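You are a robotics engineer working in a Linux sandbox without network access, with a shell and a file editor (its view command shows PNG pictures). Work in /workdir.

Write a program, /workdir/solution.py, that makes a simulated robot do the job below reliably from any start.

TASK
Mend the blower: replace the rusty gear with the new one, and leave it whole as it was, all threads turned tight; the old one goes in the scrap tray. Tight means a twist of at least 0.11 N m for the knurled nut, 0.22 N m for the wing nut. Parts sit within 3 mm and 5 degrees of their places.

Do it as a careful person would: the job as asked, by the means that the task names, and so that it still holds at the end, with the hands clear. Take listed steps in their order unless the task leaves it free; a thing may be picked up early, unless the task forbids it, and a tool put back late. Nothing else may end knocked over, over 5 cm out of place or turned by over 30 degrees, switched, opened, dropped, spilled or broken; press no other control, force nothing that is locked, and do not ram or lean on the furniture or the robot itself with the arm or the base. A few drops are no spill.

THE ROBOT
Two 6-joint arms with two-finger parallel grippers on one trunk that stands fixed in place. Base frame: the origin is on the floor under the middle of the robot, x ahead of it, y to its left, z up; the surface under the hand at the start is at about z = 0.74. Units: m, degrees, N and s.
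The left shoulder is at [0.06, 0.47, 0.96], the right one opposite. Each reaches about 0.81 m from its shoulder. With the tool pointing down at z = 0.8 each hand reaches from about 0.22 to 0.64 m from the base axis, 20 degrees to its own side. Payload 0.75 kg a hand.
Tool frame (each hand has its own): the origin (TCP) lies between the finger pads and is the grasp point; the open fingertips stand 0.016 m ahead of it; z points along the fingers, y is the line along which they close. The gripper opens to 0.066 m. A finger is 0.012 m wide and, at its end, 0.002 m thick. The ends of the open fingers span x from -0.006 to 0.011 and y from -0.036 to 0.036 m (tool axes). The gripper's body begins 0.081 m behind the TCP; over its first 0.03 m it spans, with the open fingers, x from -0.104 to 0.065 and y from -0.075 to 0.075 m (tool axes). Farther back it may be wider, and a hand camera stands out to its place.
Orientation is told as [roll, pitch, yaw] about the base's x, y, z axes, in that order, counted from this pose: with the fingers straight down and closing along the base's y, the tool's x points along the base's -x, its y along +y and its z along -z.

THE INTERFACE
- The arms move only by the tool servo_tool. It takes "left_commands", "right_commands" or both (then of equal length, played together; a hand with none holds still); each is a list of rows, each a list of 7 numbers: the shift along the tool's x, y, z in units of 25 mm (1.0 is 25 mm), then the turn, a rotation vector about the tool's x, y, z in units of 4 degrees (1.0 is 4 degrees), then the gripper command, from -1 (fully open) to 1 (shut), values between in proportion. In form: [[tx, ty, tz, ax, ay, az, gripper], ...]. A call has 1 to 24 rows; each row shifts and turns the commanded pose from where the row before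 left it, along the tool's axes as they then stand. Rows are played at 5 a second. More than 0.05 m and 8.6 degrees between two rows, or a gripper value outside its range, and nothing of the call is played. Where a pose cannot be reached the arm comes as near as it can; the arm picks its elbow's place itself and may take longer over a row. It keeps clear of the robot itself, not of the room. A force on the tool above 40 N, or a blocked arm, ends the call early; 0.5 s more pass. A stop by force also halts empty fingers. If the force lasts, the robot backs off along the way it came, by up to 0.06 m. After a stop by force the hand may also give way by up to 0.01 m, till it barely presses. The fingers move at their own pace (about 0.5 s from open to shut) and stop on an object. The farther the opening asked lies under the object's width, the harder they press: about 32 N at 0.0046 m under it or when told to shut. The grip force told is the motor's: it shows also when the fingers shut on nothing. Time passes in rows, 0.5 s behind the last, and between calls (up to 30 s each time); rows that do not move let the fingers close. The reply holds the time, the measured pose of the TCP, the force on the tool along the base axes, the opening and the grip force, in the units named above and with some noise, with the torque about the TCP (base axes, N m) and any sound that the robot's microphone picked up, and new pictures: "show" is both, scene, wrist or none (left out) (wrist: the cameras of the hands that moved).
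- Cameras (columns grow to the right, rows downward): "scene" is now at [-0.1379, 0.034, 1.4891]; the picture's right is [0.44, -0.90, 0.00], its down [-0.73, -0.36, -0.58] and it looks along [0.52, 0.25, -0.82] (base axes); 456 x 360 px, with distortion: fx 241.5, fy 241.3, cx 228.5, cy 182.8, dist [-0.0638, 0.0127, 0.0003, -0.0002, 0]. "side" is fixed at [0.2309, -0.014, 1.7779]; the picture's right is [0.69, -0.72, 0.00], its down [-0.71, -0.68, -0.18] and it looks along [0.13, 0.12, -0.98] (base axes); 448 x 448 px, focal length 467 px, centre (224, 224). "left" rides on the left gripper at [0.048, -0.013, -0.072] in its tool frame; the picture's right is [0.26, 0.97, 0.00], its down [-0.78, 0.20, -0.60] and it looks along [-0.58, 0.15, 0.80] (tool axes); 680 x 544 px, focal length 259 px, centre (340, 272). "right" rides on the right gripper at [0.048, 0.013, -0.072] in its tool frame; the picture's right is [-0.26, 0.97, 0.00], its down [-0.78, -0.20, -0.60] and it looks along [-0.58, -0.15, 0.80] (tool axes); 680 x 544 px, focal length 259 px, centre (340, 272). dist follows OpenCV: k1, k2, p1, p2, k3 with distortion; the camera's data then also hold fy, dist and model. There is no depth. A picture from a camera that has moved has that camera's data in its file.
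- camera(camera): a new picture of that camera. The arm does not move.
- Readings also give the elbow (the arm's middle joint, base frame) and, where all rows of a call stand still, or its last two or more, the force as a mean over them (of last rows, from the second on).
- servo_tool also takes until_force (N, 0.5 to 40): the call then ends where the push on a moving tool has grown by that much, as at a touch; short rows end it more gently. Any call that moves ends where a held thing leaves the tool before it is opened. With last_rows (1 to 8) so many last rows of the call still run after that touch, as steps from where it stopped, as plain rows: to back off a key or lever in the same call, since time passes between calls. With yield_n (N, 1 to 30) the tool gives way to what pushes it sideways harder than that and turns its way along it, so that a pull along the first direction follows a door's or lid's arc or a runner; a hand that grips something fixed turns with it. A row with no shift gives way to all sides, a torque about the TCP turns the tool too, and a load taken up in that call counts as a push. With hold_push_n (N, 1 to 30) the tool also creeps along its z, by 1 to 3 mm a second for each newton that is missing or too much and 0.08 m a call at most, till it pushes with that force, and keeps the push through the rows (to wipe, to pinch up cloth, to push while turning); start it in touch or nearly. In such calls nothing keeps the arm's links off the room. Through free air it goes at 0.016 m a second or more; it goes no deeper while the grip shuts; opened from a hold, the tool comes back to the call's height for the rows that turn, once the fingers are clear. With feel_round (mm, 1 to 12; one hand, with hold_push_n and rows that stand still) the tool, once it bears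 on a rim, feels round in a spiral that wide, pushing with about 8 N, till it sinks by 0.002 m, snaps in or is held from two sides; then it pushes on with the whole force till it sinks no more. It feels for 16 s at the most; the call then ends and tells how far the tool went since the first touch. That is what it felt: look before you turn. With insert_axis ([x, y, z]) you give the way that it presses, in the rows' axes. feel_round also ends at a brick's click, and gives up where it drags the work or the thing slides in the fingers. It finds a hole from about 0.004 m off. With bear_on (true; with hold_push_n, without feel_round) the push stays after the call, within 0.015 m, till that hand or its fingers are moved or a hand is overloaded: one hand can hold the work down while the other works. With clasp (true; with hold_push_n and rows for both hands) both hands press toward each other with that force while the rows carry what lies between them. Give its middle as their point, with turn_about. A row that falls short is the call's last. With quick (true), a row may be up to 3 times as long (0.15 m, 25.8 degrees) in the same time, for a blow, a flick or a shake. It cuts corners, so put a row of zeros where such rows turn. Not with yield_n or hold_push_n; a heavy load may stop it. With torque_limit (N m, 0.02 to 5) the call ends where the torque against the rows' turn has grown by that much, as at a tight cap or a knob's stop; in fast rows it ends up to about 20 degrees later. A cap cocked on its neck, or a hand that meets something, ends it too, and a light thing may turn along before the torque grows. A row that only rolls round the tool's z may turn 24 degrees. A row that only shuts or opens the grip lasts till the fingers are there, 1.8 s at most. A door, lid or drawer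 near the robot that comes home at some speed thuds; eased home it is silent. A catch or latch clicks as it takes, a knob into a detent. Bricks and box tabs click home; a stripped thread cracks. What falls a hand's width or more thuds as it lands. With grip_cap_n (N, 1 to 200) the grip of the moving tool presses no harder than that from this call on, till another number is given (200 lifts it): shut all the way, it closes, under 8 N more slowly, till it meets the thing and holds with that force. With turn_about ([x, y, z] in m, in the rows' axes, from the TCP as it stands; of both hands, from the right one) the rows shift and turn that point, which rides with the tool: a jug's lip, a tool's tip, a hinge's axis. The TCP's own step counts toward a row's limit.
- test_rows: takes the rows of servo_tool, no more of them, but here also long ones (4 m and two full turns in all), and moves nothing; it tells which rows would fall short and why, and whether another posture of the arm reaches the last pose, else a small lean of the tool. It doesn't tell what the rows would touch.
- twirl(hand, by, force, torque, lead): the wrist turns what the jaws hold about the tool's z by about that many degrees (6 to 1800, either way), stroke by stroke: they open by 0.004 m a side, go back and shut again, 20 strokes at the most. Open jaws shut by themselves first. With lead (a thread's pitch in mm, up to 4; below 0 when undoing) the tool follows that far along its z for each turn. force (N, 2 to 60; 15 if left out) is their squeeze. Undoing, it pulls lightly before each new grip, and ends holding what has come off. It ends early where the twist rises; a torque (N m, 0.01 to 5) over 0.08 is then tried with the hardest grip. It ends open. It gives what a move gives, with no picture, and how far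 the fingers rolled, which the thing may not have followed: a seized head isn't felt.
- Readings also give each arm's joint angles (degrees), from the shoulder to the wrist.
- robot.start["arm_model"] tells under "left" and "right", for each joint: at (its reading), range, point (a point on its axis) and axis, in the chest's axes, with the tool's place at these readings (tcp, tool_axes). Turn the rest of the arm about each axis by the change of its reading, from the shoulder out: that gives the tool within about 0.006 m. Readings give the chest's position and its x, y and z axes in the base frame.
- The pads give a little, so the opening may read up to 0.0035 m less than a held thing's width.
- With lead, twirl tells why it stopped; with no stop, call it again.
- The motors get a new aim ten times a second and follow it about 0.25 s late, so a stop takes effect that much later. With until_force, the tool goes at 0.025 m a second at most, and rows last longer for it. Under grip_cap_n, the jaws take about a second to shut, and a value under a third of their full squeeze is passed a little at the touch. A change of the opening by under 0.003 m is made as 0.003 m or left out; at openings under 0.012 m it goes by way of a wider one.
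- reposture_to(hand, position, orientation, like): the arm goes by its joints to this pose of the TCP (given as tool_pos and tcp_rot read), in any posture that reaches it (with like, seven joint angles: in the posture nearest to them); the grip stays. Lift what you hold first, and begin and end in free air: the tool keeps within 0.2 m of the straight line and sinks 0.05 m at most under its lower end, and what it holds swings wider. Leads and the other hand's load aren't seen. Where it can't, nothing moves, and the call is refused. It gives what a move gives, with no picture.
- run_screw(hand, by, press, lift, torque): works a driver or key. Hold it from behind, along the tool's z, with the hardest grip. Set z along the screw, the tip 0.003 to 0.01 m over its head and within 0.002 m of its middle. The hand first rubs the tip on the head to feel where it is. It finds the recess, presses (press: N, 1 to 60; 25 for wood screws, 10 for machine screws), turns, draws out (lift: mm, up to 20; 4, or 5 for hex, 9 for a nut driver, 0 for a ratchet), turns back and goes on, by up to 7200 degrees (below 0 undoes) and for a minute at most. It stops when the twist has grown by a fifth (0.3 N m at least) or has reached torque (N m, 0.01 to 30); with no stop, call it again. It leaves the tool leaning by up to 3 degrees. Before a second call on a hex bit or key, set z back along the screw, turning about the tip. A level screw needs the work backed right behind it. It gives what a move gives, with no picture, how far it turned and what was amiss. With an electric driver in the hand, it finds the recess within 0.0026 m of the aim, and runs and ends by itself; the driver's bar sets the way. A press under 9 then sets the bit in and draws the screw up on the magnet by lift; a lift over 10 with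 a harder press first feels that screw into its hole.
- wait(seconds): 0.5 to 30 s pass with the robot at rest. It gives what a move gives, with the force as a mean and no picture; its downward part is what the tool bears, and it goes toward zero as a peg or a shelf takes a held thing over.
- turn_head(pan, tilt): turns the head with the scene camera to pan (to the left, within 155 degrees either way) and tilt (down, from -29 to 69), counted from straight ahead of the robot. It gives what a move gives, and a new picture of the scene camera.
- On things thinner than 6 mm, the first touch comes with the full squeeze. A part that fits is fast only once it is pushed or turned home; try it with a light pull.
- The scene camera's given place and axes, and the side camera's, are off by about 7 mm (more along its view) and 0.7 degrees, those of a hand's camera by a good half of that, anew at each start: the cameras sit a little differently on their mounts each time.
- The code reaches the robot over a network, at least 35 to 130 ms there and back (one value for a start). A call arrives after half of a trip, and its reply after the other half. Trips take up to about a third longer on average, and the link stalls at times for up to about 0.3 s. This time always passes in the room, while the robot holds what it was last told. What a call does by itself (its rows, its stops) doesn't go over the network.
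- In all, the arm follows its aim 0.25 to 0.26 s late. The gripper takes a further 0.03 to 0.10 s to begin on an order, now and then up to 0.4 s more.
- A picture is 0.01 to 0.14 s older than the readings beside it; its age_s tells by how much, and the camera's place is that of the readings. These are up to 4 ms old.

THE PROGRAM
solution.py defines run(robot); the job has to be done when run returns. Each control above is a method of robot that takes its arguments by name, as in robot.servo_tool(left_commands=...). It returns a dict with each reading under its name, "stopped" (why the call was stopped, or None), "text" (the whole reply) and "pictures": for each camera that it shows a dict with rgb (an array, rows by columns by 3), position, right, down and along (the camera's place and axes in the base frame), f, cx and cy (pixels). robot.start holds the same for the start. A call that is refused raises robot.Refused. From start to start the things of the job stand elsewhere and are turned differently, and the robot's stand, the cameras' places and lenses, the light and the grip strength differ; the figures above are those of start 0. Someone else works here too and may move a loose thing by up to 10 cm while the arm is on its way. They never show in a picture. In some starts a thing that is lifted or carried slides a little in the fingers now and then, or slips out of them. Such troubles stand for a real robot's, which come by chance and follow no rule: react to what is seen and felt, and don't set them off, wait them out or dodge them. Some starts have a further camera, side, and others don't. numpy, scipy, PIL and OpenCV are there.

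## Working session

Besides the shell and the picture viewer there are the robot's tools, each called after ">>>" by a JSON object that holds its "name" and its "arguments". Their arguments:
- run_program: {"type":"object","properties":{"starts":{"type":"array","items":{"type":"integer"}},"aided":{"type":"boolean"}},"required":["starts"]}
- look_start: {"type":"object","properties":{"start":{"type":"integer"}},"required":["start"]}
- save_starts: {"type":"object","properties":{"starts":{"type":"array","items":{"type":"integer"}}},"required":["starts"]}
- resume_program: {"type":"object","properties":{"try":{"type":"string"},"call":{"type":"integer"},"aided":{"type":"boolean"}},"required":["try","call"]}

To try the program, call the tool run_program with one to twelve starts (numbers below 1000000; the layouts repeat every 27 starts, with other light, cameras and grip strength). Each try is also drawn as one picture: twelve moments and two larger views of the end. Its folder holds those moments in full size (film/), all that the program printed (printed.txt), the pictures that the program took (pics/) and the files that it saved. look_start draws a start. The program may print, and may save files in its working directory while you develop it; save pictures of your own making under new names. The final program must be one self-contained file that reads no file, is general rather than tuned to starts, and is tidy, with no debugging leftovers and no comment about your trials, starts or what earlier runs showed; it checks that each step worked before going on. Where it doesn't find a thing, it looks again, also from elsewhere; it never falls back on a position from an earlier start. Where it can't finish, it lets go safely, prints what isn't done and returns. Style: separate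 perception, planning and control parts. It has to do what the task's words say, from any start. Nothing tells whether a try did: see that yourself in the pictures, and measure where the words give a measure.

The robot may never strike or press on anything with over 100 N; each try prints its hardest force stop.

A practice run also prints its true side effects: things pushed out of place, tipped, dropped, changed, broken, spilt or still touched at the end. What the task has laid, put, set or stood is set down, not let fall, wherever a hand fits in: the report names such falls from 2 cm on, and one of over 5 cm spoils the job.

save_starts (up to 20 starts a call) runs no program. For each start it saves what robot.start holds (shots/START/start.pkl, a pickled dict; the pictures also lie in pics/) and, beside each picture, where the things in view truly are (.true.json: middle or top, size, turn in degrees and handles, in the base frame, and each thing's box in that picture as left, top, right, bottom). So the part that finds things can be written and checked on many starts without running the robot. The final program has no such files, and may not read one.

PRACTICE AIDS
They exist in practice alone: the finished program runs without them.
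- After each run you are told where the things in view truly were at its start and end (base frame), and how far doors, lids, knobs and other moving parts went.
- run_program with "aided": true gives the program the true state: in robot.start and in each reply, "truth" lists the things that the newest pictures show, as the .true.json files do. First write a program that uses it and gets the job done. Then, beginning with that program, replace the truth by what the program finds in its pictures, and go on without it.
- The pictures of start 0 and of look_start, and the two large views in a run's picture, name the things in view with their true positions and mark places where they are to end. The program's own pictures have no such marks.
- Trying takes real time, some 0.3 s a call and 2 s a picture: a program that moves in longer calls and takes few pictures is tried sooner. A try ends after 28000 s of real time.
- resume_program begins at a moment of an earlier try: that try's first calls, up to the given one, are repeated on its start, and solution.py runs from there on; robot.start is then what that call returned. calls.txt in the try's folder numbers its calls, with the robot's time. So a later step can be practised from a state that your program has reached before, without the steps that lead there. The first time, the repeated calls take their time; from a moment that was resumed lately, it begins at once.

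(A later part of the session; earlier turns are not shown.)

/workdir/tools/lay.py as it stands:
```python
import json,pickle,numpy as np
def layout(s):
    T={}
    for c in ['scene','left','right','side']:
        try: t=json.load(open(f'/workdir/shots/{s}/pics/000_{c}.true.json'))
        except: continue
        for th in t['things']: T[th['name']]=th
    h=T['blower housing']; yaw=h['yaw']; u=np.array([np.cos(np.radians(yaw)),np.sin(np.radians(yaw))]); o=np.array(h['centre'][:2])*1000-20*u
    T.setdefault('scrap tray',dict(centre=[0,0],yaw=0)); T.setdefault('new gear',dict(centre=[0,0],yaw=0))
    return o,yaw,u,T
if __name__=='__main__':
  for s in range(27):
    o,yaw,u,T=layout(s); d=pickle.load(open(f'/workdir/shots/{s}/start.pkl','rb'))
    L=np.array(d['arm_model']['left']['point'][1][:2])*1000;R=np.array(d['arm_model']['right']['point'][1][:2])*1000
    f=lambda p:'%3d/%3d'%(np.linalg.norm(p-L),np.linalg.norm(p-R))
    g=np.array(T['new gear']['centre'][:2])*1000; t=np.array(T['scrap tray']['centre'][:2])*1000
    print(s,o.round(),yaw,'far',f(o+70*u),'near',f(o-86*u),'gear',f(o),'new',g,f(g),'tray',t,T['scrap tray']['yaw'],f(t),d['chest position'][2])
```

>>> {"name": "resume_program", "arguments": {"try": "040_start4", "call": 942, "aided": true}}

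```text
start 4: the program ran to its end; ended at 1272 s after 239 calls; force stops 0; side effects: fb nut is still touched; picture: runs/041_start4/film.png
truly, at the start (base frame, m): blower housing middle [0.404, 0.052, 0.81], turned -86.0 degrees; new gear middle [0.505, 0.27, 0.757], turned -135.0 degrees; crank wheel middle [0.399, 0.112, 0.836], turned -86.0 degrees; gear bridge middle [0.402, 0.08, 0.83], turned -86.0 degrees; crank middle [0.361, 0.11, 0.886], turned -176.0 degrees; knurled nut middle [0.399, 0.112, 0.879], turned -86.0 degrees; wing nut middle [0.396, 0.158, 0.846], turned -86.0 degrees; wing nut middle [0.407, 0.003, 0.846], turned -86.0 degrees; rusty gear middle [0.402, 0.072, 0.808], turned -86.0 degrees; tray top [0.409, -0.175, 0.744], turned -80.0 degrees; scrap tray middle [0.409, -0.175, 0.754], turned -80.0 degrees
truly, at the end (base frame, m): blower housing middle [0.403, 0.054, 0.81], turned -85.0 degrees; new gear middle [0.401, 0.073, 0.808], turned 60.0 degrees; crank wheel middle [0.398, 0.114, 0.836], turned 96.0 degrees; gear bridge middle [0.401, 0.082, 0.83], turned -85.0 degrees; crank middle [0.386, 0.299, 0.769], turned -143.0 degrees; knurled nut middle [0.299, 0.226, 0.748], turned 65.0 degrees; wing nut middle [0.394, 0.16, 0.846], turned 72.0 degrees; wing nut middle [0.497, 0.361, 0.752], turned -80.0 degrees; rusty gear middle [0.277, -0.054, 0.757], turned -127.0 degrees; tray top [0.409, -0.175, 0.744], turned -80.0 degrees; blower leaflet middle [0.673, 0.203, 0.873], turned -95.0 degrees; scrap tray middle [0.409, -0.175, 0.754], turned -80.0 degrees
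]
aim -142.4 sw -140.3 op 28.3 [0.13 0.23 0.63] (72.0, 0, [0.834, 0.858]) []
aim -144.4 sw -141.9 op 28.3 [-0.12  0.24  0.55] (72.0, 0, [0.834, 0.858]) []
aim -146.4 sw -143.9 op 28.3 [-0.05  0.24  0.59] (71.0, 0, [0.834, 0.858]) []
aim -148.4 sw -146.8 op 28.0 [-0.04 -0.01  0.41] (71.0, 0, [0.834, 0.858]) []
aim -150.4 sw -148.3 op 27.6 [-0.01  0.13  0.46] (71.0, 0, [0.834, 0.858]) []
aim -152.4 sw -151.0 op 27.3 [-0.27 -0.02  0.2 ] (71.0, 0, [0.834, 0.858]) []
aim -154.4 sw -153.4 op 27.3 [-0.21 -0.01  0.18] (71.0, 0, [0.834, 0.858]) []
aim -156.4 sw -155.5 op 27.3 [-0.46 -0.09  0.2 ] (71.0, 0, [0.834, 0.858]) []
aim -158.4 sw -157.3 op 27.3 [-0.49 -0.06  0.28] (71.0, 0, [0.834, 0.858]) []
aim -160.4 sw -159.2 op 26.9 [-0.79 -0.2   0.27] (71.0, 0, [0.834, 0.858]) []
aim -162.4 sw -161.5 op 26.6 [-0.35 -0.24  0.16] (71.0, 0, [0.834, 0.858]) []
   [1142] stopped in row 1 (left hand): the held thing left the tool; the commanded pose is now the measured one []
aim -164.0 sw -164.0 op 24.8 [-0.06  0.04 -0.04] (72.0, 0, [0.834, 0.858]) []
aim -166.0 sw -165.1 op 24.8 [-0.04  0.05  0.1 ] (72.0, 0, [0.834, 0.858]) []
aim -168.0 sw -167.3 op 24.8 [0.11 0.18 0.07] (72.0, 0, [0.834, 0.858]) []
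aim -170.0 sw -169.3 op 24.8 [0.07 0.16 0.09] (72.0, 0, [0.834, 0.858]) []
aim -172.0 sw -171.3 op 24.8 [0.02 0.08 0.06] (72.0, 0, [0.834, 0.858]) []
aim -174.0 sw -173.1 op 24.8 [-0.04  0.09  0.07] (72.0, 0, [0.834, 0.858]) []
aim -176.0 sw -175.0 op 24.8 [0.05 0.13 0.06] (72.0, 0, [0.834, 0.858]) []
aim -178.0 sw -175.0 op 24.8 [-0.12  0.    0.06] (72.0, 0, [0.834, 0.858]) []
aim -180.0 sw -175.2 op 24.8 [0.02 0.2  0.05] (72.0, 0, [0.834, 0.858]) []
aim -182.0 sw -175.3 op 24.8 [0.03 0.19 0.12] (72.0, 0, [0.834, 0.858]) []
aim -184.0 sw -175.4 op 24.5 [0.1  0.25 0.1 ] (72.0, 0, [0.834, 0.858]) []
aim -186.0 sw -175.4 op 24.5 [0.05 0.25 0.14] (72.0, 0, [0.834, 0.858]) []
aim -188.0 sw -175.4 op 24.1 [0.07 0.26 0.12] (72.0, 0, [0.834, 0.858]) []
aim -190.0 sw -175.4 op 24.1 [-0.18  0.    0.09] (72.0, 0, [0.834, 0.858]) []
aim -192.0 sw -175.3 op 26.2 [-0.11  0.08  0.03] (72.0, 0, [0.834, 0.858]) []
aim -194.0 sw -175.2 op 26.2 [0.   0.19 0.15] (72.0, 0, [0.834, 0.858]) []
aim -196.0 sw -175.2 op 26.2 [-0.22  0.01  0.15] (72.0, 0, [0.834, 0.858]) []
aim -198.0 sw -175.0 op 25.9 [0.03 0.24 0.18] (72.0, 0, [0.834, 0.858]) []
aim -200.0 sw -175.2 op 25.9 [-0.08  0.23  0.26] (72.0, 0, [0.834, 0.858]) []
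aim -202.0 sw -175.1 op 25.9 [-0.28  0.08  0.14] (72.0, 0, [0.834, 0.858]) []
```

```bash
cd /workdir; grep -v "housing doubt 0.1" runs/041_start4/printed.txt | cut -c1-200 | head -130
```

```text
   #0 inner wing nut sup 0.86 len 375 col 0.81 d [-0.4 -0.1  0.4] [ 0.  -0.1 -0.5] at [-85.8   0.3  99.5] yaw -124.1 tilt 0.1
  turned -140 tool [-87.5  -0.6 126.9] sw -169 lean 0.3 op 25.9 push -4.1 Tz 0.04 z 98.8
(20.0, 0, [0.84, 0.864]) [0.17 0.15 0.04]
   #2 inner wing nut sup 0.81 len 379 col 0.78 d [0.2 0.  0.2] [-0.   0.1  9.4] at [-86.1   0.2  99. ] yaw 105.4 tilt 0.1
  turned -189 tool [-87.9  -0.1 128.6] sw -169 lean 0.7 op 25.9 push -3.0 Tz 0.06 z 98.2
(-156.0, 0, [0.839, 0.863]) [0.   0.08 0.06]
   #4 inner wing nut sup 0.86 len 378 col 0.75 d [-0.1 -0.1  0.1] [ 0.1 -0.  16.6] at [-86.1   0.1  98.3] yaw -67.4 tilt 0.1
   #5 inner wing nut sup 0.81 len 343 col 0.80 d [-0.1 -0.   0.1] [ 0. -0. -1.] at [-86.1   0.1  98.4] yaw -68.4 tilt 0.0
  turned -196 tool [-89.3   1.1 127.4] sw -169 lean 0.5 op 25.5 push -5.6 Tz 0.05 z 97.7
(24.0, 0, [0.839, 0.863]) [0.15 0.12 0.05]
   #7 inner wing nut sup 0.82 len 401 col 0.79 d [ 0.1  0.1 -0. ] [-0.   0.  13.1] at [-86.1   0.   97.6] yaw 109.0 tilt 0.0
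  turned -193 tool [-88.4  -1.2 122.6] sw -169 lean 0.3 op 25.9 push -5.1 Tz 0.06 z 97.0
(-161.0, 0, [0.838, 0.862]) [0.11 0.04 0.06]
   #9 inner wing nut sup 0.82 len 373 col 0.79 d [-0.2  0.   0.2] [ 0.  -0.1  8.7] at [-86.1   0.2  97.1] yaw -75.4 tilt 0.1
  turned -189 tool [-88.4  -0.6 120.9] sw -169 lean 0.4 op 25.5 push -7.0 Tz -0.01 z 96.4
(18.0, 0, [0.837, 0.861]) [-0.13 -0.19 -0.01]
   #11 inner wing nut sup 0.85 len 353 col 0.80 d [ 0.2 -0.1  0.2] [0.1 0.1 6.5] at [-86.    0.3  96.6] yaw 102.2 tilt 0.1
  turned -186 tool [-87.7  -1.2 121.3] sw -169 lean 0.4 op 25.5 push -6.1 Tz 0.06 z 95.8
(-159.0, 0, [0.837, 0.861]) [-0.19 -0.15  0.06]
   #13 inner wing nut sup 0.81 len 382 col 0.73 d [-0.2 -0.   0.1] [ 0.  -0.  11.3] at [-86.1   0.1  95.9] yaw -72.9 tilt 0.0
  turned -191 tool [-87.9  -1.  119.9] sw -169 lean 0.3 op 25.5 push -6.0 Tz 0.05 z 95.2
(20.0, 0, [0.836, 0.86]) [0.15 0.15 0.05]
SAVED inner_near call 1011 t 1142.4
   #15 inner wing nut sup 0.82 len 398 col 0.79 d [ 0.   0.1 -0.1] [-0.1  0.   9.8] at [-86.1  -0.   95.1] yaw 105.7 tilt 0.1
  turned -190 tool [-88.3  -0.7 118.1] sw -169 lean 0.5 op 25.5 push -5.7 Tz 0.04 z 94.5
(-161.0, 0, [0.835, 0.859]) [0.04 0.07 0.04]
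   #17 inner wing nut sup 0.79 len 366 col 0.79 d [-0.1 -0.1  0.1] [ 0. -0.  8.] at [-86.2   0.1  94.6] yaw -76.5 tilt 0.0
  turned -189 tool [-88.1  -1.6 118.6] sw -169 lean 0.6 op 25.5 push -6.9 Tz 0.04 z 93.9
(19.0, 0, [0.835, 0.859]) [ 0.05 -0.04  0.04]
   #19 inner wing nut sup 0.80 len 369 col 0.78 d [ 0.1  0.  -0.1] [-0.   0.   9.2] at [-86.    0.1  93.9] yaw 104.0 tilt 0.0
  turned -189 tool [-87.5  -2.2 120.2] sw -169 lean 0.7 op 25.9 push -4.3 Tz 0.06 z 93.2
(-159.0, 0, [0.834, 0.858]) [0.14 0.03 0.06]
   #21 inner wing nut sup 0.89 len 386 col 0.77 d [-0.2 -0.   0.2] [ 0.1 -0.1 10.9] at [-86.1   0.2  93.4] yaw -73.7 tilt 0.1
   [1060] stopped in row 18 (left hand): the torque grew by the amount asked; the commanded pose is now the measured one []
  turned -104 tool [-88.9  -2.6 117. ] sw -82 lean 0.3 op 25.5 push -2.6 Tz 0.02 z 93.0
(106.0, 0, [0.834, 0.858]) [-0.23 -0.12  0.02]
time_s: 1217.7
left_tool_pos: [0.3958, 0.1653, 0.8553]
left_tcp_rot: [-1.4, 4.7, -129.0]
left_wrist_force: [-3.4, 3.7, -0.8]
left_wrist_torque: [-0.23, -0.12, 0.02]
left_opening: 0.0255
left_finger_force: 0.0
left_joint angles: [44.2, 28.4, 0.0, 89.8, -5.1, 63.8, -82.4]
left_elbow: [0.1999, 0.3341, 1.1959]
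right_tool_pos: [0.3295, -0.4699, 1.0662]
right_tcp_rot: [0.0, 0.6, 0.0]
right_wrist_force: [0.9, 0.8, 0.0]
right_wrist_torque: [-0.03, -0.01, 0.02]
right_opening: 0.0661
right_finger_force: 0.2
right_joint angles: [0.0, -16.5, 0.0, 106.3, 0.0, 90.9, 0.0]
right_elbow: [0.0322, -0.47, 1.2651]
left joints allow a turn about the tool's z of: [90.0, -250.0]
chest position: [-0.0001, -0.0001, 0.9601]
chest axes: [[1.0, 0.0, 0.0], [0.0, 1.0, 0.0], [0.0, 0.0, 1.0]]
head pan, tilt: [-11.5, 53.5]
stops so far: 1, the hardest at 41 N
stopped in row 18 (left hand): the torque grew by the amount asked; the commanded pose is now the measured one
SAVED inner_seated call 1061 t 1217.7
aim -84.4 sw -84.1 op 25.9 [0.25 0.09 0.06] (106.0, 0, [0.834, 0.858]) []
aim -86.4 sw -85.0 op 25.9 [-0.03  0.04  0.3 ] (106.0, 0, [0.834, 0.858]) []
aim -88.4 sw -86.8 op 26.2 [0.05 0.16 0.3 ] (105.0, 0, [0.834, 0.858]) []
aim -90.4 sw -88.4 op 26.2 [-0.02  0.11  0.4 ] (103.0, 0, [0.834, 0.858]) []
aim -92.4 sw -90.4 op 26.2 [0.08 0.23 0.45] (101.0, 0, [0.834, 0.858]) []
aim -94.4 sw -92.6 op 26.6 [-0.13  0.03  0.42] (100.0, 0, [0.834, 0.858]) []
aim -96.4 sw -94.0 op 26.6 [0.11 0.19 0.52] (98.0, 0, [0.834, 0.858]) []
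aim -98.4 sw -95.7 op 26.6 [0.02 0.21 0.6 ] (97.0, 0, [0.834, 0.858]) []
aim -100.4 sw -98.2 op 26.9 [-0.15 -0.19  0.52] (94.0, 0, [0.834, 0.858]) []
aim -102.4 sw -99.6 op 26.9 [0.06 0.19 0.68] (93.0, 0, [0.834, 0.858]) []
aim -104.4 sw -101.3 op 26.9 [0.02 0.22 0.71] (92.0, 0, [0.834, 0.858]) []
aim -106.4 sw -104.3 op 27.6 [-0.26 -0.16  0.55] (90.0, 0, [0.834, 0.858]) []
aim -108.4 sw -105.7 op 28.0 [-0.09  0.16  0.64] (89.0, 0, [0.834, 0.858]) []
aim -110.4 sw -106.9 op 28.3 [-0.07  0.25  0.82] (89.0, 0, [0.834, 0.858]) []
aim -112.4 sw -109.1 op 28.3 [-0.16 -0.11  0.82] (87.0, 0, [0.834, 0.858]) []
aim -114.4 sw -110.6 op 28.3 [0.08 0.32 0.94] (85.0, 0, [0.834, 0.858]) []
aim -116.4 sw -112.6 op 28.3 [-0.11 -0.09  0.89] (84.0, 0, [0.834, 0.858]) []
aim -118.4 sw -114.4 op 28.3 [0.12 0.34 1.05] (82.0, 0, [0.834, 0.858]) []
aim -120.4 sw -116.2 op 28.3 [-0.14 -0.09  1.03] (80.0, 0, [0.834, 0.858]) []
aim -122.4 sw -118.3 op 28.3 [0.02 0.01 1.13] (78.0, 0, [0.834, 0.858]) []
aim -124.4 sw -119.7 op 28.3 [0.2  0.35 1.22] (77.0, 0, [0.834, 0.858]) []
aim -126.4 sw -121.9 op 28.3 [0.09 0.04 1.24] (75.0, 0, [0.834, 0.858]) []
aim -128.4 sw -123.4 op 28.3 [-0.28  0.02  1.3 ] (74.0, 0, [0.834, 0.858]) []
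aim -130.4 sw -125.1 op 28.3 [-0.33  0.07  1.4 ] (72.0, 0, [0.834, 0.858]) []
aim -132.4 sw -131.1 op 27.6 [0.15 0.08 0.4 ] (72.0, 0, [0.834, 0.858]) []
aim -134.4 sw -132.3 op 28.0 [-0.06  0.08  0.46] (72.0, 0, [0.834, 0.858]) []
aim -136.4 sw -134.4 op 28.0 [0.17 0.17 0.49] (72.0, 0, [0.834, 0.858]) []
aim -138.4 sw -136.6 op 28.3 [0.08 0.17 0.44] (72.0, 0, [0.834, 0.858]) []
aim -140.4 sw -138.3 op 28.3 [-0.11 -0.05  0.51] (72.0, 0, [0.834, 0.858]) []
aim -142.4 sw -140.3 op 28.3 [0.13 0.23 0.63] (72.0, 0, [0.834, 0.858]) []
aim -144.4 sw -141.9 op 28.3 [-0.12  0.24  0.55] (72.0, 0, [0.834, 0.858]) []
aim -146.4 sw -143.9 op 28.3 [-0.05  0.24  0.59] (71.0, 0, [0.834, 0.858]) []
aim -148.4 sw -146.8 op 28.0 [-0.04 -0.01  0.41] (71.0, 0, [0.834, 0.858]) []
aim -150.4 sw -148.3 op 27.6 [-0.01  0.13  0.46] (71.0, 0, [0.834, 0.858]) []
aim -152.4 sw -151.0 op 27.3 [-0.27 -0.02  0.2 ] (71.0, 0, [0.834, 0.858]) []
aim -154.4 sw -153.4 op 27.3 [-0.21 -0.01  0.18] (71.0, 0, [0.834, 0.858]) []
aim -156.4 sw -155.5 op 27.3 [-0.46 -0.09  0.2 ] (71.0, 0, [0.834, 0.858]) []
aim -158.4 sw -157.3 op 27.3 [-0.49 -0.06  0.28] (71.0, 0, [0.834, 0.858]) []
aim -160.4 sw -159.2 op 26.9 [-0.79 -0.2   0.27] (71.0, 0, [0.834, 0.858]) []
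aim -162.4 sw -161.5 op 26.6 [-0.35 -0.24  0.16] (71.0, 0, [0.834, 0.858]) []
   [1142] stopped in row 1 (left hand): the held thing left the tool; the commanded pose is now the measured one []
aim -164.0 sw -164.0 op 24.8 [-0.06  0.04 -0.04] (72.0, 0, [0.834, 0.858]) []
aim -166.0 sw -165.1 op 24.8 [-0.04  0.05  0.1 ] (72.0, 0, [0.834, 0.858]) []
aim -168.0 sw -167.3 op 24.8 [0.11 0.18 0.07] (72.0, 0, [0.834, 0.858]) []
aim -170.0 sw -169.3 op 24.8 [0.07 0.16 0.09] (72.0, 0, [0.834, 0.858]) []
aim -172.0 sw -171.3 op 24.8 [0.02 0.08 0.06] (72.0, 0, [0.834, 0.858]) []
aim -174.0 sw -173.1 op 24.8 [-0.04  0.09  0.07] (72.0, 0, [0.834, 0.858]) []
aim -176.0 sw -175.0 op 24.8 [0.05 0.13 0.06] (72.0, 0, [0.834, 0.858]) []
aim -178.0 sw -175.0 op 24.8 [-0.12  0.    0.06] (72.0, 0, [0.834, 0.858]) []
aim -180.0 sw -175.2 op 24.8 [0.02 0.2  0.05] (72.0, 0, [0.834, 0.858]) []
aim -182.0 sw -175.3 op 24.8 [0.03 0.19 0.12] (72.0, 0, [0.834, 0.858]) []
aim -184.0 sw -175.4 op 24.5 [0.1  0.25 0.1 ] (72.0, 0, [0.834, 0.858]) []
aim -186.0 sw -175.4 op 24.5 [0.05 0.25 0.14] (72.0, 0, [0.834, 0.858]) []
aim -188.0 sw -175.4 op 24.1 [0.07 0.26 0.12] (72.0, 0, [0.834, 0.858]) []
aim -190.0 sw -175.4 op 24.1 [-0.18  0.    0.09] (72.0, 0, [0.834, 0.858]) []
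aim -192.0 sw -175.3 op 26.2 [-0.11  0.08  0.03] (72.0, 0, [0.834, 0.858]) []
aim -194.0 sw -175.2 op 26.2 [0.   0.19 0.15] (72.0, 0, [0.834, 0.858]) []
aim -196.0 sw -175.2 op 26.2 [-0.22  0.01  0.15] (72.0, 0, [0.834, 0.858]) []
aim -198.0 sw -175.0 op 25.9 [0.03 0.24 0.18] (72.0, 0, [0.834, 0.858]) []
aim -200.0 sw -175.2 op 25.9 [-0.08  0.23  0.26] (72.0, 0, [0.834, 0.858]) []
aim -202.0 sw -175.1 op 25.9 [-0.28  0.08  0.14] (72.0, 0, [0.834, 0.858]) []
```

```bash
cd /workdir; ls shots | head -40 | tr '\n' ' '; ls shots/0 shots/0/pics; cat tools/ld.py; python tools/lay.py | head -40
```

```text
0 1 10 11 12 13 14 15 16 17 18 19 2 20 21 22 23 24 25 26 3 4 5 6 7 8 9 shots/0:
pics
start.pkl

shots/0/pics:
000_left.json
000_left.png
000_left.true.json
000_right.json
000_right.png
000_right.true.json
000_scene.json
000_scene.png
000_scene.true.json
000_side.json
000_side.png
000_side.true.json
import sys,glob,pickle,numpy as np
sys.path[:0]=['/workdir/dev','/workdir/tools']
def load_src(*files):
    ns={}
    for f in files: exec(compile(open(f).read(),f,'exec'),ns)
    return ns
0 [456. 214.] -62.0 far 533/755 near 398/838 gear 471/789 new [310. 410.] 257/914 tray [334. -68.] -80.0 603/486 0.9601
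1 [416. 118.] -98.0 far 545/623 near 454/766 gear 500/687 new [458. 306.] 430/872 tray [ 433. -192.] -66.0 759/465 0.96
2 [433. 116.] -91.0 far 564/636 near 460/769 gear 514/694 new [287. 276.] 298/779 tray [ 359. -240.] -87.0 770/377 0.96
3 [405. 107.] -84.0 far 557/617 near 435/742 gear 500/672 new [577. 101.] 635/770 tray [ 363. -248.] -99.0 779/375 0.9601
4 [403.  72.] -86.0 far 582/586 near 459/712 gear 525/641 new [505. 270.] 487/863 tray [ 409. -175.] -80.0 733/456 0.9601
5 [457. 114.] -86.0 far 585/652 near 474/775 gear 532/705 new [490. 281.] 469/865 tray [ 524. -208.] -116.0 821/532 0.96
6 [370. 212.] -135.0 far 402/684 near 420/830 gear 403/749 new [407. 453.] 347/986 tray [330. -84.] -65.0 616/471 0.96
7 [442.  54.] -95.0 far 614/589 near 510/723 gear 564/648 new [490. 247.] 484/836 tray [ 476. -242.] -79.0 824/474 0.9599
8 [489. 191.] -82.0 far 560/736 near 460/854 gear 512/787 new [444. 433.] 385/981 tray [460. -68.] -103.0 670/567 0.9601
9 [395. 106.] -109.0 far 531/597 near 459/750 gear 494/666 new [406. 339.] 369/879 tray [ 401. -210.] -89.0 760/428 0.96
10 [383. 253.] -120.0 far 399/722 near 392/877 gear 388/792 new [301. 505.] 243/1004 tray [0 0] 0 473/473 0.9601
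11 [403. 151.] -39.0 far 538/700 near 383/729 gear 469/709 new [416. 411.] 360/950 tray [ 423. -139.] -59.0 708/491 0.9601
12 [432. 111.] -92.0 far 566/630 near 463/764 gear 516/689 new [344. 308.] 326/828 tray [ 428. -215.] -115.0 777/447 0.96
13 [398.  65.] -123.0 far 552/562 near 508/718 gear 527/632 new [417. 334.] 382/879 tray [ 388. -219.] -96.0 763/413 0.96
14 [385. 111.] -108.0 far 522/597 near 447/750 gear 484/665 new [304. 327.] 282/833 tray [ 400. -247.] -116.0 793/406 0.9599
15 [422. 149.] -137.0 far 482/649 near 499/799 gear 483/716 new [319. 451.] 259/956 tray [ 311. -130.] -95.0 650/422 0.96
16 [374.  34.] -109.0 far 580/525 near 492/677 gear 537/593 new [394. 238.] 406/782 tray [ 371. -244.] -74.0 778/384 0.9599
17 [397. 249.] -125.0 far 407/725 near 414/879 gear 403/794 new [420. 531.] 365/1063 tray [0 0] 0 473/473 0.9601
18 [458. 180.] -59.0 far 557/732 near 414/805 gear 492/762 new [354. 397.] 302/915 tray [ 336. -171.] -125.0 697/406 0.9601
19 [421.  81.] -76.0 far 592/613 near 457/720 gear 530/659 new [286. 335.] 263/836 tray [ 368. -252.] -124.0 784/377 0.9599
20 [427. 108.] -52.0 far 584/664 near 430/717 gear 515/684 new [414. 331.] 380/875 tray [ 393. -200.] -127.0 748/428 0.9599
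21 [429. 119.] -103.0 far 548/629 near 471/777 gear 509/695 new [417. 307.] 392/855 tray [ 364. -233.] -69.0 765/385 0.9599
22 [425.  72.] -111.0 far 575/585 near 507/737 gear 540/653 new [466. 341.] 426/906 tray [0 0] 0 473/473 0.9599
23 [383. 182.] -112.0 far 461/657 near 412/813 gear 433/727 new [282. 413.] 229/910 tray [354. -97.] -110.0 638/474 0.96
24 [415.  90.] -55.0 far 588/639 near 434/700 gear 519/663 new [373. 339.] 339/867 tray [ 447. -205.] -83.0 778/469 0.96
25 [459. 117.] -99.0 far 573/646 near 492/788 gear 532/709 new [533. 342.] 490/939 tray [ 409. -222.] -97.0 775/428 0.9601
26 [363.  36.] -86.0 far 590/533 near 457/661 gear 529/589 new [505. 268.] 488/861 tray [ 396. -236.] -82.0 781/409 0.9598
```

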